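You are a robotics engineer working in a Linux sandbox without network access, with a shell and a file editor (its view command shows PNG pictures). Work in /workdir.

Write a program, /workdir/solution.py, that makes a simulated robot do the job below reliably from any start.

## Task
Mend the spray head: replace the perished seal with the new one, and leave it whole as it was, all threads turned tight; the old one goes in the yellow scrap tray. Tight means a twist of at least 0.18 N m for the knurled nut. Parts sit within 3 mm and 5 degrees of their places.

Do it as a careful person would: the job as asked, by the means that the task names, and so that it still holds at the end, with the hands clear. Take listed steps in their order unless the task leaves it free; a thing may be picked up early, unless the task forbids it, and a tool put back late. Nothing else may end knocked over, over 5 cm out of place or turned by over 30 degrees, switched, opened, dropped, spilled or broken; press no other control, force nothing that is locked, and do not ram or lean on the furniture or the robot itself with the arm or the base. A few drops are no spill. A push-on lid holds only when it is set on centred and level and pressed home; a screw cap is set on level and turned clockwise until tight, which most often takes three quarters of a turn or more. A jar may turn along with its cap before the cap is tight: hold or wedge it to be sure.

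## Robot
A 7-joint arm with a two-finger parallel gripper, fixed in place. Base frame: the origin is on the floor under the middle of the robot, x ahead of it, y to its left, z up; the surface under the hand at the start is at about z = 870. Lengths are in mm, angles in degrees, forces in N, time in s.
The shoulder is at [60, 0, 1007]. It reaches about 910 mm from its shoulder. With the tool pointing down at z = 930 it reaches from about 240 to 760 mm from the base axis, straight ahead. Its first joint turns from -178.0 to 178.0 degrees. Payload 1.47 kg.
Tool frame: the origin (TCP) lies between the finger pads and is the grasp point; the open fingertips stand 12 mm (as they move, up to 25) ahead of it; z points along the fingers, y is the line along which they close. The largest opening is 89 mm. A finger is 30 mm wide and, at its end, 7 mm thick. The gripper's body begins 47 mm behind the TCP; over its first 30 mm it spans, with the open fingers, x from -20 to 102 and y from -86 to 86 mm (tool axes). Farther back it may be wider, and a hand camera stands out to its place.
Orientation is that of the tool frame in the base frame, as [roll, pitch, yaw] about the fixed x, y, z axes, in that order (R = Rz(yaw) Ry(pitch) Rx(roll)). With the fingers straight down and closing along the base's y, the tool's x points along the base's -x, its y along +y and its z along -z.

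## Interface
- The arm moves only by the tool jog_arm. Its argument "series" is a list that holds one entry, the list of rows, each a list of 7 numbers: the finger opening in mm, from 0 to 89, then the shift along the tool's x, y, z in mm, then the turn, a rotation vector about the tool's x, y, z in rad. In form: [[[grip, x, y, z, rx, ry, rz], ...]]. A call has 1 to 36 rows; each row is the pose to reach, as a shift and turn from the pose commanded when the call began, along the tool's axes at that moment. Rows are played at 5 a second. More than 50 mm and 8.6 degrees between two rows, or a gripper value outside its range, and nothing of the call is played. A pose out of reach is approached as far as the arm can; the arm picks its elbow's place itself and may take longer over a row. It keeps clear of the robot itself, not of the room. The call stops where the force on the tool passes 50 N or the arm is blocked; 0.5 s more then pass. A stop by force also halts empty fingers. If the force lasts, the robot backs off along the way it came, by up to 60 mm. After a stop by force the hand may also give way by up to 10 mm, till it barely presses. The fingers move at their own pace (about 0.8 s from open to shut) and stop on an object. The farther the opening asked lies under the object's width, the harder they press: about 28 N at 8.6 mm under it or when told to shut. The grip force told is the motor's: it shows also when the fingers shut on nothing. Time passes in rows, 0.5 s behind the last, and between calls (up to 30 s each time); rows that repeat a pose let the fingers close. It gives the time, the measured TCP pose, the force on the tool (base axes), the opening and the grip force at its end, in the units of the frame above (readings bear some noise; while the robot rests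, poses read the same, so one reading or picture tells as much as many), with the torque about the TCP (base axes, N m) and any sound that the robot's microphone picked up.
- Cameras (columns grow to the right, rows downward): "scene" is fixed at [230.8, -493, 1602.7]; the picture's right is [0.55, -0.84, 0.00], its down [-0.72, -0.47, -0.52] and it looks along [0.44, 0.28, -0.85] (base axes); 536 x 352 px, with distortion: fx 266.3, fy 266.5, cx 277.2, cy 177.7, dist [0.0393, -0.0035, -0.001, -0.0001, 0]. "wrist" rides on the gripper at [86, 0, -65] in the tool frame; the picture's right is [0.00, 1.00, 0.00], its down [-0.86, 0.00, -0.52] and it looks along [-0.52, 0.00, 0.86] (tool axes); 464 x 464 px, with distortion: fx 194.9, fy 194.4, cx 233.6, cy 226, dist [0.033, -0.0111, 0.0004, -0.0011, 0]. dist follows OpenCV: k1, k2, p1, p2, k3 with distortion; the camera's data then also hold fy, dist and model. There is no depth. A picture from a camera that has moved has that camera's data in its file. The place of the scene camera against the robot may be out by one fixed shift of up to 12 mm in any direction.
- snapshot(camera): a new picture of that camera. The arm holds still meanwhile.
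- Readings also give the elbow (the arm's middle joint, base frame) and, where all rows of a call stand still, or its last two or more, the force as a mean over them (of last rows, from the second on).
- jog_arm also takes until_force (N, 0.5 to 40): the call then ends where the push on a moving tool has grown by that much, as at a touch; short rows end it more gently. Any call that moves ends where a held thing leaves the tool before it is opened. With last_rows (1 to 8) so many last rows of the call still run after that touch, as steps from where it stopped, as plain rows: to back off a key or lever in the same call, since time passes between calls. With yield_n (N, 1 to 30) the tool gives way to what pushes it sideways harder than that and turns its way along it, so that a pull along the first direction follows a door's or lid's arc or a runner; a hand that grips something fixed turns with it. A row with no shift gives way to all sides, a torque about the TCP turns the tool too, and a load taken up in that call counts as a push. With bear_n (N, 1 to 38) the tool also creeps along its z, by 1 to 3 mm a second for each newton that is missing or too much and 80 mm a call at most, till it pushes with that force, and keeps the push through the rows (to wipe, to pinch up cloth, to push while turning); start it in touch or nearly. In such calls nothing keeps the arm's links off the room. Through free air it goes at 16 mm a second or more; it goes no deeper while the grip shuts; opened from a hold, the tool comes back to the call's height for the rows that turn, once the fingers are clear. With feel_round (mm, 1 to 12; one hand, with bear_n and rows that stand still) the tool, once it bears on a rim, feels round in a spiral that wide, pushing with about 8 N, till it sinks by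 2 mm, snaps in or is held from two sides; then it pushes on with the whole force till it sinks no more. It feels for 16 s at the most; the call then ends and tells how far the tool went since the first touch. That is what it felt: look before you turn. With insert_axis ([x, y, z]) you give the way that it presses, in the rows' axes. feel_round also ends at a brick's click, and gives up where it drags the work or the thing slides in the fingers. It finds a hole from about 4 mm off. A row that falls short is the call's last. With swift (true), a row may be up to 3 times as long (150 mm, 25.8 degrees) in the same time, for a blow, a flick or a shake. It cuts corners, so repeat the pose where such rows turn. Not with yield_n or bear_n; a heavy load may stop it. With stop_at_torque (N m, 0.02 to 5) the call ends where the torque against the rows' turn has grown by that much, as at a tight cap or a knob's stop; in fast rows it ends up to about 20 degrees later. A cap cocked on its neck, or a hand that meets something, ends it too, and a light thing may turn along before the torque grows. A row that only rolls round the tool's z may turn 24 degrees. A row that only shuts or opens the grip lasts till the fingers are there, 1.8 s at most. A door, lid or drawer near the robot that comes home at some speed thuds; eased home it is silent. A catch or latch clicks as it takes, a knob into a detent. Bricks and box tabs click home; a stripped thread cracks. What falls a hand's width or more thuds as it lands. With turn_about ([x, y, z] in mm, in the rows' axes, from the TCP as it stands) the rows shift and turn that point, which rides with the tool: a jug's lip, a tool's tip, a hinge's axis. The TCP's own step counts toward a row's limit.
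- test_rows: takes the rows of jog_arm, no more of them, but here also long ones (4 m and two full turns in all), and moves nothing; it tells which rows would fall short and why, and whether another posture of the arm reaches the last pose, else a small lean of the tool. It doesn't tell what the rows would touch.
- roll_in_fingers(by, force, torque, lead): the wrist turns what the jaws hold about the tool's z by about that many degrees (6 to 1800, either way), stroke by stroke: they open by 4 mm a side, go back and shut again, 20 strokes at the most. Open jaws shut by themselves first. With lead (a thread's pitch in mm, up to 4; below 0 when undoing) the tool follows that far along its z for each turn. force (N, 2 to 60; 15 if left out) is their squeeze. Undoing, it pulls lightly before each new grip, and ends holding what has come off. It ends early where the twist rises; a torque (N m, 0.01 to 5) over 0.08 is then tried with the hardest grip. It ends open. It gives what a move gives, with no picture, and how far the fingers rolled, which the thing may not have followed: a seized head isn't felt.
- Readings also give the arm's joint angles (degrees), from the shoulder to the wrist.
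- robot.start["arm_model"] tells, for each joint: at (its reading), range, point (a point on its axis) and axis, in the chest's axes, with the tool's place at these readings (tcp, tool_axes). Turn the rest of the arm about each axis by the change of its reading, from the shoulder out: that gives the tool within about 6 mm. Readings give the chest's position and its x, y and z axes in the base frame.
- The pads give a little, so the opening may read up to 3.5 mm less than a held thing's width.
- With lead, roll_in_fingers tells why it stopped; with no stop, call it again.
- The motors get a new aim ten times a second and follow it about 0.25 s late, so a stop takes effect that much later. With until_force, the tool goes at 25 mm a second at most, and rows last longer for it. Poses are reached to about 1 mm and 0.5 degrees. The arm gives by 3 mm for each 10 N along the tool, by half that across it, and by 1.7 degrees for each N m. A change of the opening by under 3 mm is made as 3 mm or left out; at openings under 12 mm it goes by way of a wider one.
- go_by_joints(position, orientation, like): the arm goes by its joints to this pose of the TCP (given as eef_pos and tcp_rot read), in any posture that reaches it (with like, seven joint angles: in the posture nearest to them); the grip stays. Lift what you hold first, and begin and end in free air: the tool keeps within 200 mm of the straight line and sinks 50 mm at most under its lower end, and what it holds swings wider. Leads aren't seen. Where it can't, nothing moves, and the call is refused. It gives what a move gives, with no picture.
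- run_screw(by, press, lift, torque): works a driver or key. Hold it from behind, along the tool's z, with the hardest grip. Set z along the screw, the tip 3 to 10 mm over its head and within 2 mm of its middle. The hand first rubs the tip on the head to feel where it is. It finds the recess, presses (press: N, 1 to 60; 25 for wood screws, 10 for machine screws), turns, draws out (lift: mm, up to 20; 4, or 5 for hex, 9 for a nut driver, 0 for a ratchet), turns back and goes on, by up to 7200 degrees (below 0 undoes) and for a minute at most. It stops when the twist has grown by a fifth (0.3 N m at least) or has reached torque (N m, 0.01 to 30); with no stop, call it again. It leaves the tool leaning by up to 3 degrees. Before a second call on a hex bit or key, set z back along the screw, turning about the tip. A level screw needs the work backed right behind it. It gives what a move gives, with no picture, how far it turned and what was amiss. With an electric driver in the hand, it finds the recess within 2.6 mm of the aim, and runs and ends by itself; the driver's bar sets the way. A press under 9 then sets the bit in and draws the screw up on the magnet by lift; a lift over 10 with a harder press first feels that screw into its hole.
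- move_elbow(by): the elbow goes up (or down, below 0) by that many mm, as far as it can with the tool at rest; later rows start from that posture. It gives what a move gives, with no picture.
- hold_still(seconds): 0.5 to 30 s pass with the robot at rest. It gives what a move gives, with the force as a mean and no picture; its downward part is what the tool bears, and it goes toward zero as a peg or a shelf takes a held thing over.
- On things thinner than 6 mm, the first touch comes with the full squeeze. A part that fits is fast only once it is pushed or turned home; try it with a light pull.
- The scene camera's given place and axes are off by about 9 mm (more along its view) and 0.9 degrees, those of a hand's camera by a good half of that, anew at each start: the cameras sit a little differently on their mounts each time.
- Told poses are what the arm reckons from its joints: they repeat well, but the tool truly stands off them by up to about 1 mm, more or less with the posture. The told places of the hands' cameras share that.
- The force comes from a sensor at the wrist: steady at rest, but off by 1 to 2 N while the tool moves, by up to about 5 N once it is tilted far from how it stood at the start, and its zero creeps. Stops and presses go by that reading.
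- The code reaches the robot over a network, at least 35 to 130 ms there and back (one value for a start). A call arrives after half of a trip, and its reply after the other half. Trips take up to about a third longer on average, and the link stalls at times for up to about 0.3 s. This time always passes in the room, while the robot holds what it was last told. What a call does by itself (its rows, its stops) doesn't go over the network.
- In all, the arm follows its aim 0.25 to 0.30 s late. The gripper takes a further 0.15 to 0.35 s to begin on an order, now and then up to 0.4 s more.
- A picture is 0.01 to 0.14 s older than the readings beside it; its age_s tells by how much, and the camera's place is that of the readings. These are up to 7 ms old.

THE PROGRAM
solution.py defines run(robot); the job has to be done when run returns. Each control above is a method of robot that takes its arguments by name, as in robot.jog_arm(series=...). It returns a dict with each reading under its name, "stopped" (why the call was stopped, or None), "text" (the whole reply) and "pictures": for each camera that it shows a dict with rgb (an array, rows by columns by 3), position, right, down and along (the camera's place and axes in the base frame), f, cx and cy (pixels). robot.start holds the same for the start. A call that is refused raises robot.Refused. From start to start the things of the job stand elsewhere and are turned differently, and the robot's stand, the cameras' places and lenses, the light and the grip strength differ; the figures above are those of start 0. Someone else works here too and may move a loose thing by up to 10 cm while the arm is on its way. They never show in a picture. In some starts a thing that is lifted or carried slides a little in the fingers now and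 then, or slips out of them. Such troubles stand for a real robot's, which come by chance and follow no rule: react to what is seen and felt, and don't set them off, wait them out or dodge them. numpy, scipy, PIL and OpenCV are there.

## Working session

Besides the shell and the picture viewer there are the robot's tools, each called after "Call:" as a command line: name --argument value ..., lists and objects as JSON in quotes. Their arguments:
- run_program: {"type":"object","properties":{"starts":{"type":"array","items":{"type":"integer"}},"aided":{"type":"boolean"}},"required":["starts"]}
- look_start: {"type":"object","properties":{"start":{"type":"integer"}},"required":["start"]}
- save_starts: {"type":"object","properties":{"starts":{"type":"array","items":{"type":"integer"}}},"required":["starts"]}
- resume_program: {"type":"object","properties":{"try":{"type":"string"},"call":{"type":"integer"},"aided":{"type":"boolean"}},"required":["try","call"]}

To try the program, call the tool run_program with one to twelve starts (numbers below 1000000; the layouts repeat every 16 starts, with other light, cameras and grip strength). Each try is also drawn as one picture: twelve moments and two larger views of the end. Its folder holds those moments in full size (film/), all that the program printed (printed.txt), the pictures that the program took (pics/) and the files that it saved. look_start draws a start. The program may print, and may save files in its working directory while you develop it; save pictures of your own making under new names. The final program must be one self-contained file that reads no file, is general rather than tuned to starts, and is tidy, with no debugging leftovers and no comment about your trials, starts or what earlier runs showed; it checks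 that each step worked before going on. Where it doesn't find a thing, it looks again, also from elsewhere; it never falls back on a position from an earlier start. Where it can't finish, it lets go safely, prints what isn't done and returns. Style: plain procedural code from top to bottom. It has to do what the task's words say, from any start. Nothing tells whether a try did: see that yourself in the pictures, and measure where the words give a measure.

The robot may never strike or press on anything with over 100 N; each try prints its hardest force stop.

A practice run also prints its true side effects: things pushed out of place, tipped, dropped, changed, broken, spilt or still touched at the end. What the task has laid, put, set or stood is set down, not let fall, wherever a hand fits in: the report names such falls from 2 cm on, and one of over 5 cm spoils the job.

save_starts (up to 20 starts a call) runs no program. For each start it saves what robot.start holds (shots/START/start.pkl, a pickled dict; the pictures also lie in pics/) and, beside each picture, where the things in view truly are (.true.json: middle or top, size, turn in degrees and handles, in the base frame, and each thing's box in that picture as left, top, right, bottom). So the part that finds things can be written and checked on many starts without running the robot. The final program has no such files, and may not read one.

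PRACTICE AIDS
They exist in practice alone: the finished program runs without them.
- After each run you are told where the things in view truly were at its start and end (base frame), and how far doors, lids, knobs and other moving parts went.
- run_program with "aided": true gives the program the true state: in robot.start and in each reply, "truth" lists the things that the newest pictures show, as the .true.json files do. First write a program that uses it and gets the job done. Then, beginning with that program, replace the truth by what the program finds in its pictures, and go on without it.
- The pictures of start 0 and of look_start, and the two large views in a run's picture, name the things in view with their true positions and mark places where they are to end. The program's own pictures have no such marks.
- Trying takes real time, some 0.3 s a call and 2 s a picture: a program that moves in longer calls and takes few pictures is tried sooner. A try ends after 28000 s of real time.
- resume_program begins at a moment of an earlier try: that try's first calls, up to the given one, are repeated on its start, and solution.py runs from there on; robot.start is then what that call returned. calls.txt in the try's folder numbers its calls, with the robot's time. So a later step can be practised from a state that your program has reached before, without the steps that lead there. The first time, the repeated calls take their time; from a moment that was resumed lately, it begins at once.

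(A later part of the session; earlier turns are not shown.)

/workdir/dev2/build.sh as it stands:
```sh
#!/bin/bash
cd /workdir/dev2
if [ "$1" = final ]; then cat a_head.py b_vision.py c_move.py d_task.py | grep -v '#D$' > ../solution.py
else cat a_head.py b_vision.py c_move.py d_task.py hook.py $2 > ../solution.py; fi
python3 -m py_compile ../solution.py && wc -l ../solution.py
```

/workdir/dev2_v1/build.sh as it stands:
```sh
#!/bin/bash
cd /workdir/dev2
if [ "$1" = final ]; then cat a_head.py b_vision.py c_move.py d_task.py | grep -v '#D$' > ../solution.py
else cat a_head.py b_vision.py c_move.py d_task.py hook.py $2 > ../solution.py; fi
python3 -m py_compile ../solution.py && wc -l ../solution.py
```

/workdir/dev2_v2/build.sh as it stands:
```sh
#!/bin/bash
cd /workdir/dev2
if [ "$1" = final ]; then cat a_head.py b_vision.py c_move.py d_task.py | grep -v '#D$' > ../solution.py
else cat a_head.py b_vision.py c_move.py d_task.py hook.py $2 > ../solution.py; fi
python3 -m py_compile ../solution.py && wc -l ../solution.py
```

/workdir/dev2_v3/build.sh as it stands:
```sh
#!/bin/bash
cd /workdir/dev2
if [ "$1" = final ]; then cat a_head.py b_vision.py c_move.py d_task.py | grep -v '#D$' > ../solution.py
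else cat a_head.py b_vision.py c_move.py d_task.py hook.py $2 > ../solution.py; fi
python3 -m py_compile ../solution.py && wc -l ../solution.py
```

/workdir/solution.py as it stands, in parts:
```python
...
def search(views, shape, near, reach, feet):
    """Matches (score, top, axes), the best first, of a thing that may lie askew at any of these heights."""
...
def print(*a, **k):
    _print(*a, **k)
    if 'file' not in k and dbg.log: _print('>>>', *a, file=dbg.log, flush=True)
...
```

```bash
cd /workdir; sed -n 451,900p dev2/d_task.py
```

```text
        rise(hover - S.place[2])
        raise missed(name, 'was not caught')
    if not pull_up(hover):
        glide(low, pace=3, until_force=4)
        let_go()
        if on_head:
            S.stack.add(name)
        rise(hover - S.place[2])
        raise missed(name, 'does not come away')
    note_head(S.head, S.head_axes)


def pull_up(height):
    """Lifts the held part to this height, with a few light pulls if it sticks; tells whether it came."""
    for _ in range(5):
        if not glide(at_height(S.place, height), pace=4.5, until_force=5):
            return True
        if S.reading['ft_force'][2] < -4:
            break
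    return False


def close_on(name, top, grip):
    """Shuts the fingers on a part; if they do not find it between them, they open again."""
    set_gap(grip.squeeze)
    if abs(S.reading['finger_gap'] - grip.width) > grip.play or not gripping():
        set_gap(grip.open)
        return False
    place, axes = measured()
    S.held, S.grip, S.lean, S.hold = name, grip, S.stance[1], axes.T @ (top - place)
    S.hold[1] = -grip.offset
    S.stack.discard(name)
    S.solids.pop(name, None)
    return True


def let_go(gap=None):
    name, top = S.held, held_top()
    S.held = None
    set_gap(gap or S.grip.release)
    return name, top


def see_held(view):
    """Measures how the part lies in the fingers; the wider parts show their height and lean as well."""
    name, near = S.held, held_top()
    wide = THINGS[name].radius > 18
    score, top, axes = match(view, name, near, 8)
    top, axes, agree = refine(view, name, top, axes, 3 * wide, 5 * wide, reaches=(2, 2, 1.5, 1.5))
    place, hand = measured()
    note('held', name, score, agree, hand.T @ (top - near), 'free', agree, hand.T @ (top - near), np.degrees(hand.T @ axes[:, 2])[:2])  #D
    if score > 0.3 and agree > 0.45:
        S.hold = hand.T @ (top - place)


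def lower_onto(top, slack=4):
    """Lowers the held part toward top until it touches; returns how far above top it ended."""
    gentle = 0.7 if 'seal' in S.held else 1.0
    goal = carry_place(top)
    if S.place[2] - goal[2] < 5 or not glide(goal + 3 * UP, pace=4, until_force=3):
        glide(goal - slack * UP, pace=gentle, until_force=3)
    return held_top()[2] - top[2]


def free_spot(name, grip, lean=0):
    """The top of a part as it would stand on the best bare spot of the bench before the board."""
    along = np.cross(UP, S.out)
    middle = at_height((S.head + S.peg) / 2, S.table)
    middle += S.out * ((S.peg - middle) @ S.out)
    points = np.array([middle + a * along + b * S.out for a in range(-200, 201, 20) for b in range(160, 261, 20)])
    points = [p for p in points[distances(points + 2 * UP, (name, 'board')) > 58]
              if all(apart(p, q) > 30 for q in S.shunned)]
    upturned = name in S.fallen and S.fallen[name].upturned
    for point in sorted(points, key=lambda p: apart(p, S.head) + 2000 * max(clutter(p) - 0.02, 0)):
        top = point + THINGS[name].height * UP
        if apart(point, SHOULDER) > 270 and best_stance(task_at(name, top, grip, False), lean)[2] > 8:
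            if not upturned or swing_heading(name, top, 4) is not None:
                return top
    raise GiveUp(f'there is no free spot for the {name}')


def clutter(point):
    """The sharpest edge about this point of the bench, as the overview that shows the least has it."""
    key = tuple(np.round(point[:2] / 10))
    if key not in S.clutter:
        sharpest = []
        for view in S.overviews:
            if plan(view, 'open', point, 18, 2.5).min() > 0:
                shade = cv2.GaussianBlur(np.log(plan(view, 'level', point, 18, 2.5)), (0, 0), 1)
                sharpest.append(np.hypot(*np.gradient(shade)).max())
        S.clutter[key] = min(sharpest, default=0.05)
    return S.clutter[key]


def at_spot(name, grip):
    return task_at(name, free_spot(name, grip), grip, False)


def at_tray(name, grip):
    places, _, skip = task_at(name, S.tray - 6 * UP, grip, False)
    return places, 37.5, skip


def at_head(name, grip):
    return task_at(name, seated(name), grip, True)


def carry(task, top, on_head):
    """Brings the held part over top, level and ready to be lowered."""
    _, stance, free = best_stance(task, S.lean)
    if free < -4:
        raise Retry(f'there is no room for the hand as it holds the {S.held}')
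    travel(top + headroom(S.held, top, on_head) * UP - tool_axes(stance) @ S.hold, stance)


def park():
    """Stands the held part on the bench."""
    name = S.held
    top = free_spot(name, S.grip, S.lean)
    carry(task_at(name, top, S.grip, False), top, False)
    lower_onto(top)
    note_part(name, at_height(let_go()[1], top[2]))
    S.lost.add(name)
    rise(headroom(name, top, False))
    seen = None if name in S.fallen else see_part(look(), name, S.tops[name], 12)
    if seen is not None:
        note_part(name, seen)
        S.lost.discard(name)


def scrap():
    """Lays the held seal in the scrap tray."""
    name = S.held
    for _ in range(4):
        aim = S.tray
        carry(at_tray(name, S.grip), aim - 6 * UP, False)
        view = look()
        top, axes, agree = refine(view, 'tray', *match(view, 'tray', aim, 15)[1:], rise=3, tilt=3)
        note('tray', agree, top - S.tray)  #D
        if agree < 0.45:
            find_tray()
        else:
            note_tray(top, axes)
            if apart(aim, top) < 6:
                break
    else:
        raise Retry('the scrap tray does not stay in its place')
    glide(at_height(carry_place(S.tray), S.place[2]))
    lower_onto(S.tray - 6 * UP, 10)
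    S.tops[name] = at_height(let_go(37.5)[1], S.tray[2] - 6)
    rise(28)
    if see_part(look(), name, S.tops[name], 15) is None:
        S.lost.add(name)


def find_way_in(name):
    """Dabs the held part down round the head's axis until it slides on."""
    part = THINGS[name]
    grid = np.dstack(np.meshgrid(np.arange(-3.5, 3.6, 0.25), np.arange(-3.5, 3.6, 0.25), [0.0]))
    grid = grid.reshape(29, 29, 3)
    chance = np.exp(-(grid ** 2).sum(-1) / (2 * 0.9 ** 2))
    mouth = S.head + (part.entry + part.height) * UP
    drift = np.zeros(3)
    for _ in range(16):
        offset = grid.reshape(-1, 3)[cv2.GaussianBlur(chance, (0, 0), 1.5).argmax()]
        for _ in range(3):
            glide(carry_place(mouth + offset - drift + 2.5 * UP), pace=4, until_force=4)
            miss = at_height(held_top() - mouth - offset, 0)
            drift += 0.7 * miss
            if np.linalg.norm(miss) < 0.35:
                break
        glide(carry_place(mouth + offset - drift - 4 * UP), pace=0.7, until_force=3)
        ended = held_top() - mouth
        note('dab', name, offset, ended, drift)  #D
        if ended[2] < -2.5:
            return True
        chance *= 1 - 0.85 * np.exp(-(((grid - at_height(ended, 0)) ** 2).sum(-1) / 0.7 ** 2) ** 2)
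    return False


def fit():
    """Puts the held part on the head."""
    name = S.held
    for _ in range(4):
        aim = seated(name)
        carry(at_head(name, S.grip), aim, True)
        view = look()
        if not see_head(view):
            find_head()
        elif apart(aim, S.head) < 5:
            break
    else:
        raise Retry('the spray head does not stay in its place')
    see_held(view)
    hover = S.place[2]
    if not find_way_in(name) or not slide_home(name):
        rise(hover - S.place[2])
        raise Retry(f'the {name} does not go on')
    let_go()
    S.stack.add(name)
    rise(hover - S.place[2])
    view = look()
    if not see_head(view):
        find_head()
    elif name != 'nut':
        seen = see_part(view, name, seated(name), 8)
        if seen is None or apart(seen, S.head) > 2.2:
            S.stack.discard(name)
            S.lost.add(name)


def slide_home(name):
    """Lowers the part that has found its way in; tells whether it went all the way."""
    height = seated(name)[2] + S.grip.short
    for _ in range(4):
        off = lower_onto(at_height(held_top(), height), 0 if S.grip.short else 4)
        note('fitted off', name, off)  #D
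        if off < 1.5:
            return True
    return False


def swing_heading(name, top, least):
    """The roomiest heading at which the hand can swing far back and forth at a part on the table, or None."""
    place, gap = at_height(top, S.table + 25), 2 * THINGS[name].radius + 13
    free = {heading: min(room(place, (heading, lean), gap, (name,), over_table=-10) for lean in (BACK, 0, FORTH))
            for heading in headings(top)}
    for heading in sorted(free, key=free.get, reverse=True)[:10]:
        poses = [(place + 100 * UP, (heading, 0)), (place, (heading, BACK)), (place, (heading, FORTH))]
        if free[heading] > least and in_reach(poses):
            return heading
    return None


def turn_over(name, heading):
    """Turns a part over where it lies: a quarter turn onto its rim, a new grip, and another quarter."""
    part, grip, axes = THINGS[name], grip_of(name), tool_axes((heading, BACK))
    middle = at_height(S.tops[name], S.table + part.height / 2)
    S.lost.add(name)
    for toward, rest in ((-UP, part.radius), (compass(heading), part.height / 2)):
        at_tips = middle + toward * part.height / 4
        corner = at_tips - axes[:, 0] * (at_tips[2] - S.table - 1.5) / axes[2, 0]
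        low = corner - axes @ [-15, 0, fingertip(grip.width)]
        if toward[2]:
            travel(low + 45 * UP, (heading, BACK), grip.open)
        else:
            glide(low + 5 * UP, (heading, BACK))
        met = glide(low, pace=3, until_force=4)
        if met and S.place[2] > low[2] + 3 or not close_on(name, middle, grip):
            rise(60)
            raise missed(name, 'was not caught')
        S.lean = FORTH
        rise(25)
        glide(at_height(middle, S.table + part.radius + 18) - tool_axes((heading, FORTH)) @ S.hold, (heading, FORTH))
        lower_onto(at_height(middle, S.table + rest))
        middle = at_height(let_go(grip.width + 6)[1], S.table + rest)
    note_part(name, at_height(middle, S.table + part.height))
    rise(45)


def set_right(name):
    """Turns over a fallen part if there is room for that; any other is stood on a bare spot first."""
    lie, top, grip = S.fallen[name], S.tops[name], grip_of(name)
    if lie.upturned and lie.on_table:
        heading = swing_heading(name, top, 1)
        if heading is not None:
            return turn_over(name, heading)
        S.shunned.append(top)
    here = task_at(name, top, grip, bool(top[2] > S.table + THINGS[name].seat))
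    stance = plan_move(here, at_spot(name, grip), lie.axis, (1, -1))
    travel(here[0](stance)[1], stance, grip.open)
    take(name, grip)
    S.lean = np.clip(S.lean - np.degrees(np.arcsin(lie.axis @ compass(stance[0]))), -30, 30)
    park()


def arrived(name, deliver):
    if deliver is fit:
        return name in S.stack
    if deliver is scrap:
        return apart(S.tops[name], S.tray) < 35
    return name not in S.fallen and S.tops[name][2] < S.table + THINGS[name].height + 3


def shift(name, target, deliver):
    """Picks a part and delivers it, as often as it takes."""
    stage(name, deliver.__name__)  #D
    for _ in range(14):
        try:
            if S.held:
                park()
            if name in S.lost:
                find_part(name)
            if arrived(name, deliver):
                return
            if name in S.fallen:
                set_right(name)
            else:
                pick(name, target)
                deliver()
        except Retry as trouble:
            print(f'{trouble}; trying again')
    raise GiveUp(f'the {name} could not be put in its place')


# ---------------------------------------------------------------- the nut

def nut_place(stance, press=0.0):
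    """The TCP place that holds the nut, wherever it stands on its thread."""
    return grip_place('nut', S.head + (NUT_TOP - press) * UP, stance, grip_of('nut'))


def swing(gap, heading, press, pace):
    """Steps that turn the hand about the head's axis, from its stance to this heading."""
    first, lean = stance_now()[0], S.stance[1]
    count = int(abs(heading - first) / (min(pace, 8) if lean else pace)) + 1
    S.stance = np.array([heading, lean])
    return [(gap, nut_place((h, lean), press), tool_axes((h, lean))) for h in np.linspace(first, heading, count + 1)]


def reach_nut():
    """Lowers the open fingers round the nut; returns the headings between which they can turn it."""
    for _ in range(4):
        aim = S.head
        low, high, lean = widest_swing(lambda s: [nut_place(s), nut_place(s, -25)], 36)
        note('swing', low, high, lean)  #D
        if high - low < 12:
            raise GiveUp('there is no room to turn the nut')
        stance = (min(low, high, key=astray), lean)
        travel(nut_place(stance, -25), stance, 36)
        if not see_head(look()):
            find_head()
        elif apart(aim, S.head) < 5:
            glide(nut_place(stance, -25))
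            if not glide(nut_place(stance), pace=4, until_force=4):
                return low, high
            glide(nut_place(stance, -25))
    raise Retry('the fingers do not get round the nut')


def leave_nut():
    set_gap(36)
    rise(25)


def regrip(heading):
    """Lets go of the nut and grips it anew at this heading."""
    steps = [(34, S.place, S.axes)] + swing(34, heading, 0, 23)
    jog(steps + [steps[-1], (THINGS['nut'].squeeze, *steps[-1][1:])])
    if not 24 < S.reading['finger_gap'] < 29:
        leave_nut()
        raise Retry('the nut is not between the fingers')


def unscrew():
    """Undoes the nut until a light pull finds it free."""
    low, high = reach_nut()
    while S.undone < THREAD + 4:
        regrip(low)
        jog(swing(S.gap, high, 0, 23))
        S.undone += (high - low) / 360
        if S.undone > THREAD + 0.1:
            held_back = glide(S.place + 3 * UP, pace=0.6, until_force=2.5)
            glide(nut_place(S.stance), pace=1.5)
            if not held_back:
                S.undone = THREAD
                return leave_nut()
    leave_nut()
    raise GiveUp('the nut does not come off')


def screw_down():
    """Runs the nut down its thread, the last part in short steps, until it is tight."""
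    low, high = reach_nut()
    regrip(high)
    while S.reading['wrist_torque'][2] < TIGHT:
        if S.undone < -4:
            leave_nut()
            raise GiveUp('the nut does not get tight')
        if S.stance[0] - low < 2:
            regrip(high)
        heading = S.stance[0]
        if S.undone > (heading - low) / 360 + 0.1:
            jog(swing(S.gap, low, 1.2, 23), stop_at_torque=TIGHT)
        else:
            jog(swing(S.gap, max(heading - 8, low), 2, 8))
        S.stance[0] = stance_now()[0]
        S.undone -= (heading - S.stance[0]) / 360
    note('tight', S.undone, S.reading['wrist_torque'])  #D
    leave_nut()
    if abs(touch_nut() - S.table - NUT_TOP) > 1.5:
        raise GiveUp('the nut is tight but stands too high')


# ---------------------------------------------------------------- the job

def persist(step):
    stage(step.__name__)  #D
    for _ in range(5):
        try:
            return step()
        except Retry as trouble:
            print(f'{trouble}; trying again')
    raise GiveUp(f'{step.__name__} kept failing')


def withdraw():
    """Sets down whatever is held and takes the hand away from the work."""
    if S.held:
        with suppress(Retry, GiveUp):
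            park()
    with suppress(Retry):
        if S.held:
            glide(at_height(S.place, S.table + fingertip(S.gap)), pace=2, until_force=3)
    if S.held:
        let_go()
    elif gripping():
        set_gap(36)
    with suppress(Retry):
        glide(at_height(S.place, max(S.place[2], S.table + NUT_TOP + 45)), pace=5, until_force=8)
    with suppress(Retry):
        glide(at_height(S.place + 110 * S.out, max(S.place[2], S.table + 190)))


def run(robot):
    vars(S).clear()
    S.robot, S.reading = robot, robot.start
    S.place, S.axes = measured()
    S.stance, S.gap = stance_now(), 89
    S.side = 1 if robot.start['joint angles'][6] > 0 else -1
    S.mount, S.calibrated, S.table, S.out = np.zeros(6), False, 870.0, compass(180)
    S.solids, S.tops, S.clutter, S.held, S.undone = {}, {}, {}, None, 0.0
    S.lost, S.fallen, S.shunned = set(), {}, []
    S.stack = {'old seal', 'disc', 'plate', 'ring', 'nut'}
    try:
        persist(survey)
        pick_side()
        persist(calibrate)
        persist(unscrew)
        for name in ('nut', 'ring', 'plate', 'disc'):
            shift(name, at_spot, park)
        shift('old seal', at_tray, scrap)
        for name in ('new seal', 'disc', 'plate', 'ring', 'nut'):
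            shift(name, at_head, fit)
        persist(screw_down)
        print('The spray head is mended.')
    except (GiveUp, Retry, robot.Refused) as trouble:
        print(f'Not done: {trouble}.')
    withdraw()
```

```bash
cd /workdir; cp -r dev2 dev2_v4; grep -n -B14 -A6 "not caught" runs/033_start109/log.txt | dev2/lg 190 | head -70
```

```text
49-#181 pic 5
50-travel 1 needed 9.3 has 75.56
51-  #182 395.4 3 g70  [448.5, -54.8, 1030.7] F [0.1, 0.1, -0.1] T 0.0 g 70.4 0.1  
52-#183 pic 6
53-inspect new seal 0.37 [493.5  -36.96 879.07] 6.64
54-stance [493.0, 0.0] room 35.88
55-travel 1 needed 9.3 has 37.53
56-  #184 397.7 4 g45  [494.5, -37.0, 927.7] F [-0.1, 0.3, -0.1] T -0.01 g 45.2 0.0  
57-#185 pic 7
58-part new seal 0.82 0.76 [-0.04 -0.2   0.  ]
59-  #186 400.2 9 g45 u4 [493.8, -37.4, 895.1] F [0.2, 0.2, 0.3] T 0.0 g 45.2 0.1  
60-  #187 402.4 1 g31  [493.7, -37.3, 895.3] F [0.1, 0.2, 0.3] T 0.0 g 38.1 1.9 stopped in row 1: the held thing left the tool; the commanded pose is  
61-  #188 403.6 1 g45  [493.8, -37.3, 895.5] F [0.2, 0.4, 0.4] T 0.01 g 44.9 0.1  
62-  #189 404.8 3 g45  [493.5, -37.1, 927.5] F [0.3, 0.0, 0.3] T 0.0 g 44.9 0.1  
63:>>> the new seal was not caught; trying again
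64-travel 1 needed 9.3 has 43.88
65-  #190 406.4 5 g70  [465.4, -9.4, 1031.1] F [0.3, -0.1, -0.1] T 0.01 g 69.5 0.0  
66-#191 pic 8
67-likely [(0.07, array([ 618., -240.,  948.])), (0.77, array([495., -39., 878.])), (0.24, array([505., -27., 886.]))]
68-travel 1 needed 9.3 has 75.89
69-  #192 409.5 2 g70  [512.9, 7.4, 1031.5] F [0.1, 0.2, 0.4] T 0.0 g 69.5 0.0  
```

```bash
cd /workdir; dev2/build.sh final; python3 - <<'E'
import ast,re
src=open('solution.py').read()
for i,l in enumerate(src.split('\n'),1):
    if len(l)>120: print('long',i,len(l))
    if re.search(r'\b(dbg|note|trace|stage|keep)\b[.(]',l): print('dbg',i,l)
t=ast.parse(src)
funcs=[n for n in ast.walk(t) if isinstance(n,ast.FunctionDef)]
allnames=[n.id for n in ast.walk(t) if isinstance(n,ast.Name) and isinstance(n.ctx,ast.Load)]
for f in funcs:
    if f.name not in allnames: print('unused func',f.name)
    st={n.id for n in ast.walk(f) if isinstance(n,ast.Name) and isinstance(n.ctx,ast.Store)}
    ld={n.id for n in ast.walk(f) if isinstance(n,ast.Name) and isinstance(n.ctx,ast.Load)}
    args={a.arg for a in f.args.args}
    u=(st|args)-ld-{'_'}
    if u: print(f.name,'unused',u)
for n in t.body:
    if isinstance(n,(ast.Import,ast.ImportFrom)):
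        for a in n.names:
            nm=(a.asname or a.name).split('.')[0]
            if nm not in allnames: print('unused import',nm)
    if isinstance(n,ast.Assign):
        for x in ast.walk(n.targets[0]):
            if isinstance(x,ast.Name) and x.id not in allnames: print('unused const',x.id)
E
python3 -m pyflakes solution.py 2>&1 | head; python3 -m pycodestyle --max-line-length=120 solution.py 2>&1 | head
```

```text
1459 ../solution.py
python3.13: No module named pyflakes
python3.13: No module named pycodestyle
```

```bash
cd /workdir; dev2/build.sh dev
```

```text
1530 ../solution.py
```

Call:
run_program --starts '[401,402,403,404,405,406,409,410,413,414,415,412]' --aided false

```text
start 401: the program ran to its end; ended at 546 s after 302 calls; force stops 0; side effects: none; picture: runs/036_start401/film.png
truly, at the start (base frame, mm): spray head middle [614.0, -161.0, 926.0], turned -145.0 degrees; new seal middle [567.0, -267.0, 891.0], turned -135.0 degrees; spray plate middle [614.0, -161.0, 950.0], turned -145.0 degrees; guard ring middle [614.0, -161.0, 955.0], turned -145.0 degrees; knurled nut middle [614.0, -161.0, 968.0], turned -145.0 degrees; yellow scrap tray top [488.0, -297.0, 882.0], turned -135.0 degrees; repair board middle [605.0, -180.0, 882.0], turned -135.0 degrees; scrap tray middle [488.0, -297.0, 887.0], turned -135.0 degrees; steel parts dish middle [318.0, -318.0, 891.0], turned -135.0 degrees
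truly, at the end (base frame, mm): spray head middle [616.0, -161.0, 926.0], turned -145.0 degrees; spray plate middle [616.0, -162.0, 950.0], turned -156.0 degrees; guard ring middle [616.0, -162.0, 955.0], turned -150.0 degrees; knurled nut middle [616.0, -161.0, 968.0], turned -85.0 degrees; perished seal middle [488.0, -297.0, 886.0], turned 144.0 degrees; yellow scrap tray top [489.0, -297.0, 882.0], turned -135.0 degrees; repair board middle [605.0, -180.0, 882.0], turned -135.0 degrees; scrap tray middle [489.0, -297.0, 887.0], turned -135.0 degrees; laundry plug fuse drawer middle [820.0, -269.0, 1030.0], slid to -0.0 (shut 0.0, open 135.0); urn lid knob drawer middle [820.0, -269.0, 1115.0], slid to 0.0 (shut 0.0, open 135.0); laundry control knob drawer middle [693.0, -396.0, 1030.0], slid to 0.0 (shut 0.0, open 135.0); urn control knob drawer middle [693.0, -396.0, 1115.0], slid to -0.0 (shut 0.0, open 135.0); peeler control knob drawer middle [820.0, -269.0, 1200.0], slid to 0.0 (shut 0.0, open 135.0); steel parts dish middle [318.0, -318.0, 891.0], turned -135.0 degrees; peeler hose tail drawer middle [693.0, -396.0, 1200.0], slid to 0.0 (shut 0.0, open 135.0); sink sealing ring drawer middle [820.0, -269.0, 1285.0], slid to -0.0 (shut 0.0, open 135.0)
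truly, parts that move: peeler table foot drawer slides from 0 (shut) to 135 (open) mm: 0 at the start, 0 to 0 on the way, 0 at the end; urn plug fuse drawer slides from 0 (shut) to 135 (open) mm: 0 at the start, 0 to 0 on the way, 0 at the end; sink table foot drawer slides from 0 (shut) to 135 (open) mm: 0 at the start, 0 to 0 on the way, 0 at the end; peeler hose tail drawer slides from 0 (shut) to 135 (open) mm: 0 at the start, 0 to 0 on the way, 0 at the end; urn control knob drawer slides from 0 (shut) to 135 (open) mm: -0 at the start, -0 to -0 on the way, -0 at the end; laundry plug fuse drawer slides from 0 (shut) to 135 (open) mm: -0 at the start, -0 to -0 on the way, -0 at the end; urn lid knob drawer slides from 0 (shut) to 135 (open) mm: 0 at the start, 0 to 0 on the way, 0 at the end; laundry control knob drawer slides from 0 (shut) to 135 (open) mm: 0 at the start, 0 to 0 on the way, 0 at the end
The spray head is mended.
t 545.9 real 1554 cpu 20

start 402: the program ran to its end; ended at 556 s after 314 calls; force stops 0; side effects: none; picture: runs/036_start402/film.png
truly, at the start (base frame, mm): spray head middle [563.0, 16.0, 926.0], turned -91.0 degrees; new seal middle [590.0, -88.0, 891.0], turned -90.0 degrees; spray plate middle [563.0, 16.0, 950.0], turned -91.0 degrees; guard ring middle [563.0, 16.0, 955.0], turned -91.0 degrees; knurled nut middle [563.0, 16.0, 968.0], turned -91.0 degrees; yellow scrap tray top [555.0, -165.0, 882.0], turned -90.0 degrees; steel parts dish middle [450.0, -300.0, 891.0], turned -90.0 degrees; scrap tray middle [555.0, -165.0, 887.0], turned -90.0 degrees; urn plug fuse drawer middle [770.0, -270.0, 1115.0], slid to 0.0 (shut 0.0, open 135.0); peeler table foot drawer middle [770.0, -270.0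, 1200.0], slid to 0.0 (shut 0.0, open 135.0); laundry table foot drawer middle [770.0, -270.0, 1030.0], slid to 0.0 (shut 0.0, open 135.0); sink table foot drawer middle [770.0, -270.0, 1285.0], slid to 0.0 (shut 0.0, open 135.0); repair board middle [555.0, 0.0, 882.0], turned -90.0 degrees; urn control knob drawer middle [770.0, -90.0, 1115.0], slid to -0.0 (shut 0.0, open 135.0); peeler hose tail drawer middle [770.0, -90.0, 1200.0], slid to 0.0 (shut 0.0, open 135.0); urn tap aerator drawer middle [770.0, -450.0, 1115.0], slid to 0.0 (shut 0.0, open 135.0)
truly, at the end (base frame, mm): spray head middle [562.0, 15.0, 926.0], turned -91.0 degrees; spray plate middle [562.0, 15.0, 950.0], turned -97.0 degrees; guard ring middle [562.0, 15.0, 955.0], turned -97.0 degrees; knurled nut middle [562.0, 15.0, 968.0], turned -46.0 degrees; perished seal middle [555.0, -166.0, 886.0], turned -35.0 degrees; yellow scrap tray top [555.0, -166.0, 882.0], turned -90.0 degrees; repair board middle [555.0, -1.0, 882.0], turned -90.0 degrees; scrap tray middle [555.0, -166.0, 887.0], turned -90.0 degrees; laundry plug fuse drawer middle [770.0, 90.0, 1030.0], slid to -0.0 (shut 0.0, open 135.0); urn lid knob drawer middle [770.0, 90.0, 1115.0], slid to 0.0 (shut 0.0, open 135.0); laundry control knob drawer middle [770.0, -90.0, 1030.0], slid to 0.0 (shut 0.0, open 135.0); urn control knob drawer middle [770.0, -90.0, 1115.0], slid to -0.0 (shut 0.0, open 135.0); peeler control knob drawer middle [770.0, 90.0, 1200.0], slid to 0.0 (shut 0.0, open 135.0); peeler hose tail drawer middle [770.0, -90.0, 1200.0], slid to 0.0 (shut 0.0, open 135.0); steel parts dish middle [450.0, -300.0, 891.0], turned -90.0 degrees; sink sealing ring drawer middle [770.0, 90.0, 1285.0], slid to -0.0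 (shut 0.0, open 135.0)
truly, parts that move: urn plug fuse drawer slides from 0 (shut) to 135 (open) mm: 0 at the start, 0 to 0 on the way, 0 at the end; peeler table foot drawer slides from 0 (shut) to 135 (open) mm: 0 at the start, 0 to 0 on the way, 0 at the end; laundry table foot drawer slides from 0 (shut) to 135 (open) mm: 0 at the start, 0 to 0 on the way, 0 at the end; sink table foot drawer slides from 0 (shut) to 135 (open) mm: 0 at the start, 0 to 0 on the way, 0 at the end; urn control knob drawer slides from 0 (shut) to 135 (open) mm: -0 at the start, -0 to -0 on the way, -0 at the end; peeler hose tail drawer slides from 0 (shut) to 135 (open) mm: 0 at the start, 0 to 0 on the way, 0 at the end; urn tap aerator drawer slides from 0 (shut) to 135 (open) mm: 0 at the start, 0 to 0 on the way, 0 at the end; peeler control knob drawer slides from 0 (shut) to 135 (open) mm: 0 at the start, 0 to 0 on the way, 0 at the end
The spray head is mended.
t 555.8 real 1647 cpu 19

start 403: the program ran to its end; ended at 552 s after 304 calls; force stops 0; side effects: none; picture: runs/036_start403/film.png
truly, at the start (base frame, mm): spray head middle [510.0, -359.0, 926.0], turned -141.0 degrees; new seal middle [426.0, -479.0, 891.0], turned -135.0 degrees; spray plate middle [510.0, -359.0, 950.0], turned -141.0 degrees; guard ring middle [510.0, -359.0, 955.0], turned -141.0 degrees; knurled nut middle [510.0, -359.0, 968.0], turned -141.0 degrees
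truly, at the end (base frame, mm): spray head middle [511.0, -359.0, 926.0], turned -141.0 degrees; spray plate middle [511.0, -360.0, 950.0], turned -148.0 degrees; guard ring middle [511.0, -361.0, 955.0], turned -146.0 degrees; knurled nut middle [511.0, -359.0, 968.0], turned -86.0 degrees; perished seal middle [348.0, -507.0, 886.0], turned -90.0 degrees; yellow scrap tray top [347.0, -509.0, 882.0], turned -135.0 degrees; repair board middle [464.0, -392.0, 882.0], turned -135.0 degrees; scrap tray middle [347.0, -509.0, 887.0], turned -135.0 degrees; laundry plug fuse drawer middle [679.0, -481.0, 1030.0], slid to -0.0 (shut 0.0, open 135.0); urn lid knob drawer middle [679.0, -481.0, 1115.0], slid to 0.0 (shut 0.0, open 135.0); peeler control knob drawer middle [679.0, -481.0, 1200.0], slid to 0.0 (shut 0.0, open 135.0); laundry control knob drawer middle [552.0, -608.0, 1030.0], slid to 0.0 (shut 0.0, open 135.0); urn control knob drawer middle [552.0, -608.0, 1115.0], slid to -0.0 (shut 0.0, open 135.0); peeler hose tail drawer middle [552.0, -608.0, 1200.0], slid to 0.0 (shut 0.0, open 135.0); laundry sealing ring drawer middle [806.0, -354.0, 1030.0], slid to 0.0 (shut 0.0, open 135.0); urn sealing ring drawer middle [806.0, -354.0, 1115.0], slid to 0.0 (shut 0.0, open 135.0)
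truly, parts that move: laundry plug fuse drawer slides from 0 (shut) to 135 (open) mm: -0 at the start, -0 to -0 on the way, -0 at the end; urn lid knob drawer slides from 0 (shut) to 135 (open) mm: 0 at the start, 0 to 0 on the way, 0 at the end; laundry control knob drawer slides from 0 (shut) to 135 (open) mm: 0 at the start, 0 to 0 on the way, 0 at the end; urn control knob drawer slides from 0 (shut) to 135 (open) mm: -0 at the start, -0 to -0 on the way, -0 at the end; peeler control knob drawer slides from 0 (shut) to 135 (open) mm: 0 at the start, 0 to 0 on the way, 0 at the end; peeler hose tail drawer slides from 0 (shut) to 135 (open) mm: 0 at the start, 0 to 0 on the way, 0 at the end; laundry sealing ring drawer slides from 0 (shut) to 135 (open) mm: 0 at the start, 0 to 0 on the way, 0 at the end; urn sealing ring drawer slides from 0 (shut) to 135 (open) mm: 0 at the start, 0 to 0 on the way, 0 at the end
The spray head is mended.
t 551.5 real 1623 cpu 21

start 404: the program ran to its end; ended at 522 s after 298 calls; force stops 0; side effects: none; picture: runs/036_start404/film.png
truly, at the start (base frame, mm): spray head middle [644.0, -148.0, 926.0], turned -121.0 degrees; new seal middle [567.0, -267.0, 891.0], turned -135.0 degrees; spray plate middle [644.0, -148.0, 950.0], turned -121.0 degrees; guard ring middle [644.0, -148.0, 955.0], turned -121.0 degrees; knurled nut middle [644.0, -148.0, 968.0], turned -121.0 degrees; yellow scrap tray top [488.0, -297.0, 882.0], turned -135.0 degrees
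truly, at the end (base frame, mm): spray head middle [643.0, -149.0, 926.0], turned -122.0 degrees; spray plate middle [643.0, -149.0, 950.0], turned -130.0 degrees; guard ring middle [643.0, -149.0, 955.0], turned -133.0 degrees; knurled nut middle [643.0, -149.0, 968.0], turned -62.0 degrees; perished seal middle [485.0, -298.0, 886.0], turned 167.0 degrees; yellow scrap tray top [487.0, -298.0, 882.0], turned -135.0 degrees; repair board middle [604.0, -181.0, 882.0], turned -135.0 degrees; scrap tray middle [487.0, -298.0, 887.0], turned -135.0 degrees; laundry plug fuse drawer middle [820.0, -269.0, 1030.0], slid to -0.0 (shut 0.0, open 135.0); urn lid knob drawer middle [820.0, -269.0, 1115.0], slid to 0.0 (shut 0.0, open 135.0); laundry control knob drawer middle [693.0, -396.0, 1030.0], slid to 0.0 (shut 0.0, open 135.0); peeler control knob drawer middle [820.0, -269.0, 1200.0], slid to 0.0 (shut 0.0, open 135.0); urn control knob drawer middle [693.0, -396.0, 1115.0], slid to -0.0 (shut 0.0, open 135.0); peeler hose tail drawer middle [693.0, -396.0, 1200.0], slid to 0.0 (shut 0.0, open 135.0); laundry sealing ring drawer middle [948.0, -141.0, 1030.0], slid to 0.0 (shut 0.0, open 135.0); steel parts dish middle [318.0, -318.0, 891.0], turned -135.0 degrees
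truly, parts that move: peeler table foot drawer slides from 0 (shut) to 135 (open) mm: 0 at the start, 0 to 0 on the way, 0 at the end; urn plug fuse drawer slides from 0 (shut) to 135 (open) mm: 0 at the start, 0 to 0 on the way, 0 at the end; sink table foot drawer slides from 0 (shut) to 135 (open) mm: 0 at the start, 0 to 0 on the way, 0 at the end; peeler hose tail drawer slides from 0 (shut) to 135 (open) mm: 0 at the start, 0 to 0 on the way, 0 at the end; urn control knob drawer slides from 0 (shut) to 135 (open) mm: -0 at the start, -0 to -0 on the way, -0 at the end; laundry plug fuse drawer slides from 0 (shut) to 135 (open) mm: -0 at the start, -0 to -0 on the way, -0 at the end; urn lid knob drawer slides from 0 (shut) to 135 (open) mm: 0 at the start, 0 to 0 on the way, 0 at the end; laundry control knob drawer slides from 0 (shut) to 135 (open) mm: 0 at the start, 0 to 0 on the way, 0 at the end
The spray head is mended.
t 521.5 real 1527 cpu 20

start 405: the program ran to its end; ended at 567 s after 300 calls; force stops 0; side effects: none; picture: runs/036_start405/film.png
truly, at the start (base frame, mm): spray head middle [432.0, -441.0, 926.0], turned -133.0 degrees; new seal middle [355.0, -550.0, 891.0], turned -135.0 degrees; spray plate middle [432.0, -441.0, 950.0], turned -133.0 degrees; guard ring middle [432.0, -441.0, 955.0], turned -133.0 degrees; knurled nut middle [433.0, -441.0, 968.0], turned -133.0 degrees; yellow scrap tray top [276.0, -580.0, 882.0], turned -135.0 degrees; repair board middle [392.0, -463.0, 882.0], turned -135.0 degrees; peeler control knob drawer middle [608.0, -552.0, 1200.0], slid to 0.0 (shut 0.0, open 135.0); urn lid knob drawer middle [608.0, -552.0, 1115.0], slid to 0.0 (shut 0.0, open 135.0);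 sink sealing ring drawer middle [608.0, -552.0, 1285.0], slid to -0.0 (shut 0.0, open 135.0); peeler hose tail drawer middle [481.0, -679.0, 1200.0], slid to 0.0 (shut 0.0, open 135.0); urn control knob drawer middle [481.0, -679.0, 1115.0], slid to -0.0 (shut 0.0, open 135.0); sink hose tail drawer middle [481.0, -679.0, 1285.0], slid to 0.0 (shut 0.0, open 135.0); laundry plug fuse drawer middle [608.0, -552.0, 1030.0], slid to -0.0 (shut 0.0, open 135.0); scrap tray middle [276.0, -580.0, 887.0], turned -135.0 degrees; laundry control knob drawer middle [481.0, -679.0, 1030.0], slid to 0.0 (shut 0.0, open 135.0)
truly, at the end (base frame, mm): spray head middle [430.0, -444.0, 926.0], turned -134.0 degrees; spray plate middle [430.0, -444.0, 950.0], turned -143.0 degrees; guard ring middle [430.0, -444.0, 955.0], turned -137.0 degrees; knurled nut middle [430.0, -444.0, 968.0], turned -90.0 degrees; perished seal middle [275.0, -581.0, 886.0], turned -74.0 degrees; yellow scrap tray top [275.0, -581.0, 882.0], turned -135.0 degrees; repair board middle [391.0, -464.0, 882.0], turned -135.0 degrees; scrap tray middle [275.0, -581.0, 887.0], turned -135.0 degrees; laundry plug fuse drawer middle [608.0, -552.0, 1030.0], slid to -0.0 (shut 0.0, open 135.0); urn lid knob drawer middle [608.0, -552.0, 1115.0], slid to 0.0 (shut 0.0, open 135.0); laundry control knob drawer middle [481.0, -679.0, 1030.0], slid to 0.0 (shut 0.0, open 135.0); urn control knob drawer middle [481.0, -679.0, 1115.0], slid to -0.0 (shut 0.0, open 135.0); peeler control knob drawer middle [608.0, -552.0, 1200.0], slid to 0.0 (shut 0.0, open 135.0); peeler hose tail drawer middle [481.0, -679.0, 1200.0], slid to 0.0 (shut 0.0, open 135.0); steel parts dish middle [106.0, -601.0, 891.0], turned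 -135.0 degrees; laundry sealing ring drawer middle [735.0, -424.0, 1030.0], slid to 0.0 (shut 0.0, open 135.0)
truly, parts that move: peeler control knob drawer slides from 0 (shut) to 135 (open) mm: 0 at the start, 0 to 0 on the way, 0 at the end; urn lid knob drawer slides from 0 (shut) to 135 (open) mm: 0 at the start, 0 to 0 on the way, 0 at the end; sink sealing ring drawer slides from 0 (shut) to 135 (open) mm: -0 at the start, -0 to -0 on the way, -0 at the end; peeler hose tail drawer slides from 0 (shut) to 135 (open) mm: 0 at the start, 0 to 0 on the way, 0 at the end; urn control knob drawer slides from 0 (shut) to 135 (open) mm: -0 at the start, -0 to -0 on the way, -0 at the end; sink hose tail drawer slides from 0 (shut) to 135 (open) mm: 0 at the start, 0 to 0 on the way, 0 at the end; laundry plug fuse drawer slides from 0 (shut) to 135 (open) mm: -0 at the start, -0 to -0 on the way, -0 at the end; laundry control knob drawer slides from 0 (shut) to 135 (open) mm: 0 at the start, 0 to 0 on the way, 0 at the end
The spray head is mended.
t 566.6 real 1621 cpu 25

start 406: the program ran to its end; ended at 557 s after 298 calls; force stops 0; side effects: none; picture: runs/036_start406/film.png
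truly, at the start (base frame, mm): spray head middle [555.0, -202.0, 926.0], turned -135.0 degrees; new seal middle [532.0, -303.0, 891.0], turned -135.0 degrees; spray plate middle [555.0, -202.0, 950.0], turned -135.0 degrees; guard ring middle [555.0, -202.0, 955.0], turned -135.0 degrees; knurled nut middle [555.0, -202.0, 968.0], turned -135.0 degrees; yellow scrap tray top [453.0, -332.0, 882.0], turned -135.0 degrees; steel parts dish middle [283.0, -354.0, 891.0], turned -135.0 degrees; scrap tray middle [453.0, -332.0, 887.0], turned -135.0 degrees; peeler table foot drawer middle [530.0, -559.0, 1200.0], slid to 0.0 (shut 0.0, open 135.0); urn plug fuse drawer middle [530.0, -559.0, 1115.0], slid to 0.0 (shut 0.0, open 135.0); peeler hose tail drawer middle [658.0, -431.0, 1200.0], slid to 0.0 (shut 0.0, open 135.0); table foot middle [491.0, -576.0, 1029.0], turned 105.0 degrees; urn control knob drawer middle [658.0, -431.0, 1115.0], slid to -0.0 (shut 0.0, open 135.0); laundry table foot drawer middle [530.0, -559.0, 1030.0], slid to 0.0 (shut 0.0, open 135.0); repair board middle [569.0, -216.0, 882.0], turned -135.0 degrees; sink hose tail drawer middle [658.0, -431.0, 1285.0], slid to 0.0 (shut 0.0, open 135.0)
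truly, at the end (base frame, mm): spray head middle [557.0, -202.0, 926.0], turned -135.0 degrees; spray plate middle [557.0, -202.0, 950.0], turned -142.0 degrees; guard ring middle [558.0, -202.0, 955.0], turned -142.0 degrees; knurled nut middle [557.0, -202.0, 968.0], turned -82.0 degrees; perished seal middle [453.0, -333.0, 886.0], turned 155.0 degrees; yellow scrap tray top [453.0, -332.0, 882.0], turned -135.0 degrees; repair board middle [570.0, -216.0, 882.0], turned -135.0 degrees; scrap tray middle [453.0, -332.0, 887.0], turned -135.0 degrees; steel parts dish middle [283.0, -354.0, 891.0], turned -135.0 degrees; laundry plug fuse drawer middle [785.0, -304.0, 1030.0], slid to -0.0 (shut 0.0, open 135.0); laundry control knob drawer middle [658.0, -431.0, 1030.0], slid to 0.0 (shut 0.0, open 135.0); urn lid knob drawer middle [785.0, -304.0, 1115.0], slid to 0.0 (shut 0.0, open 135.0); urn control knob drawer middle [658.0, -431.0, 1115.0], slid to -0.0 (shut 0.0, open 135.0); peeler control knob drawer middle [785.0, -304.0, 1200.0], slid to 0.0 (shut 0.0, open 135.0); peeler hose tail drawer middle [658.0, -431.0, 1200.0], slid to 0.0 (shut 0.0, open 135.0); sink sealing ring drawer middle [785.0, -304.0, 1285.0], slid to -0.0 (shut 0.0, open 135.0)
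truly, parts that move: peeler table foot drawer slides from 0 (shut) to 135 (open) mm: 0 at the start, 0 to 0 on the way, 0 at the end; urn plug fuse drawer slides from 0 (shut) to 135 (open) mm: 0 at the start, 0 to 0 on the way, 0 at the end; peeler hose tail drawer slides from 0 (shut) to 135 (open) mm: 0 at the start, 0 to 0 on the way, 0 at the end; urn control knob drawer slides from 0 (shut) to 135 (open) mm: -0 at the start, -0 to -0 on the way, -0 at the end; laundry table foot drawer slides from 0 (shut) to 135 (open) mm: 0 at the start, 0 to 0 on the way, 0 at the end; sink hose tail drawer slides from 0 (shut) to 135 (open) mm: 0 at the start, 0 to 0 on the way, 0 at the end; laundry plug fuse drawer slides from 0 (shut) to 135 (open) mm: -0 at the start, -0 to -0 on the way, -0 at the end; laundry control knob drawer slides from 0 (shut) to 135 (open) mm: 0 at the start, 0 to 0 on the way, 0 at the end
The spray head is mended.
t 557.3 real 1465 cpu 20

start 409: the program ran to its end; ended at 559 s after 310 calls; force stops 0; side effects: none; picture: runs/036_start409/film.png
truly, at the start (base frame, mm): spray head middle [617.0, -90.0, 926.0], turned -131.0 degrees; new seal middle [567.0, -197.0, 891.0], turned -135.0 degrees; spray plate middle [617.0, -90.0, 950.0], turned -131.0 degrees; guard ring middle [617.0, -90.0, 955.0], turned -131.0 degrees; knurled nut middle [617.0, -90.0, 968.0], turned -131.0 degrees; yellow scrap tray top [496.0, -154.0, 882.0], turned 148.0 degrees; urn plug fuse drawer middle [566.0, -453.0, 1115.0], slid to 0.0 (shut 0.0, open 135.0); table foot middle [526.0, -470.0, 1029.0], turned 105.0 degrees; peeler table foot drawer middle [566.0, -453.0, 1200.0], slid to 0.0 (shut 0.0, open 135.0); steel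 parts dish middle [318.0, -247.0, 891.0], turned -135.0 degrees; laundry table foot drawer middle [566.0, -453.0, 1030.0], slid to 0.0 (shut 0.0, open 135.0); sink table foot drawer middle [566.0, -453.0, 1285.0], slid to 0.0 (shut 0.0, open 135.0); scrap tray middle [496.0, -154.0, 887.0], turned 148.0 degrees; urn tap aerator drawer middle [438.0, -580.0, 1115.0], slid to 0.0 (shut 0.0, open 135.0); peeler tap washer drawer middle [438.0, -580.0, 1200.0], slid to 0.0 (shut 0.0, open 135.0); urn control knob drawer middle [693.0, -325.0, 1115.0], slid to -0.0 (shut 0.0, open 135.0)
truly, at the end (base frame, mm): spray head middle [617.0, -88.0, 926.0], turned -132.0 degrees; spray plate middle [617.0, -89.0, 950.0], turned -140.0 degrees; guard ring middle [617.0, -89.0, 955.0], turned -137.0 degrees; knurled nut middle [617.0, -88.0, 968.0], turned -85.0 degrees; perished seal middle [497.0, -154.0, 886.0], turned -134.0 degrees; yellow scrap tray top [497.0, -154.0, 882.0], turned 148.0 degrees; repair board middle [605.0, -109.0, 882.0], turned -135.0 degrees; scrap tray middle [497.0, -154.0, 887.0], turned 148.0 degrees; laundry plug fuse drawer middle [820.0, -198.0, 1030.0], slid to -0.0 (shut 0.0, open 135.0); urn lid knob drawer middle [820.0, -198.0, 1115.0], slid to 0.0 (shut 0.0, open 135.0); laundry control knob drawer middle [693.0, -325.0, 1030.0], slid to 0.0 (shut 0.0, open 135.0); urn control knob drawer middle [693.0, -325.0, 1115.0], slid to -0.0 (shut 0.0, open 135.0); peeler control knob drawer middle [820.0, -198.0, 1200.0], slid to 0.0 (shut 0.0, open 135.0); steel parts dish middle [318.0, -247.0, 891.0], turned -135.0 degrees; sink sealing ring drawer middle [820.0, -198.0, 1285.0], slid to -0.0 (shut 0.0, open 135.0); laundry sealing ring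 drawer middle [948.0, -71.0, 1030.0], slid to 0.0 (shut 0.0, open 135.0)
truly, parts that move: urn plug fuse drawer slides from 0 (shut) to 135 (open) mm: 0 at the start, 0 to 0 on the way, 0 at the end; peeler table foot drawer slides from 0 (shut) to 135 (open) mm: 0 at the start, 0 to 0 on the way, 0 at the end; laundry table foot drawer slides from 0 (shut) to 135 (open) mm: 0 at the start, 0 to 0 on the way, 0 at the end; sink table foot drawer slides from 0 (shut) to 135 (open) mm: 0 at the start, 0 to 0 on the way, 0 at the end; urn tap aerator drawer slides from 0 (shut) to 135 (open) mm: 0 at the start, 0 to 0 on the way, 0 at the end; peeler tap washer drawer slides from 0 (shut) to 135 (open) mm: 0 at the start, 0 to 0 on the way, 0 at the end; urn control knob drawer slides from 0 (shut) to 135 (open) mm: -0 at the start, -0 to -0 on the way, -0 at the end; peeler hose tail drawer slides from 0 (shut) to 135 (open) mm: 0 at the start, 0 to 0 on the way, 0 at the end
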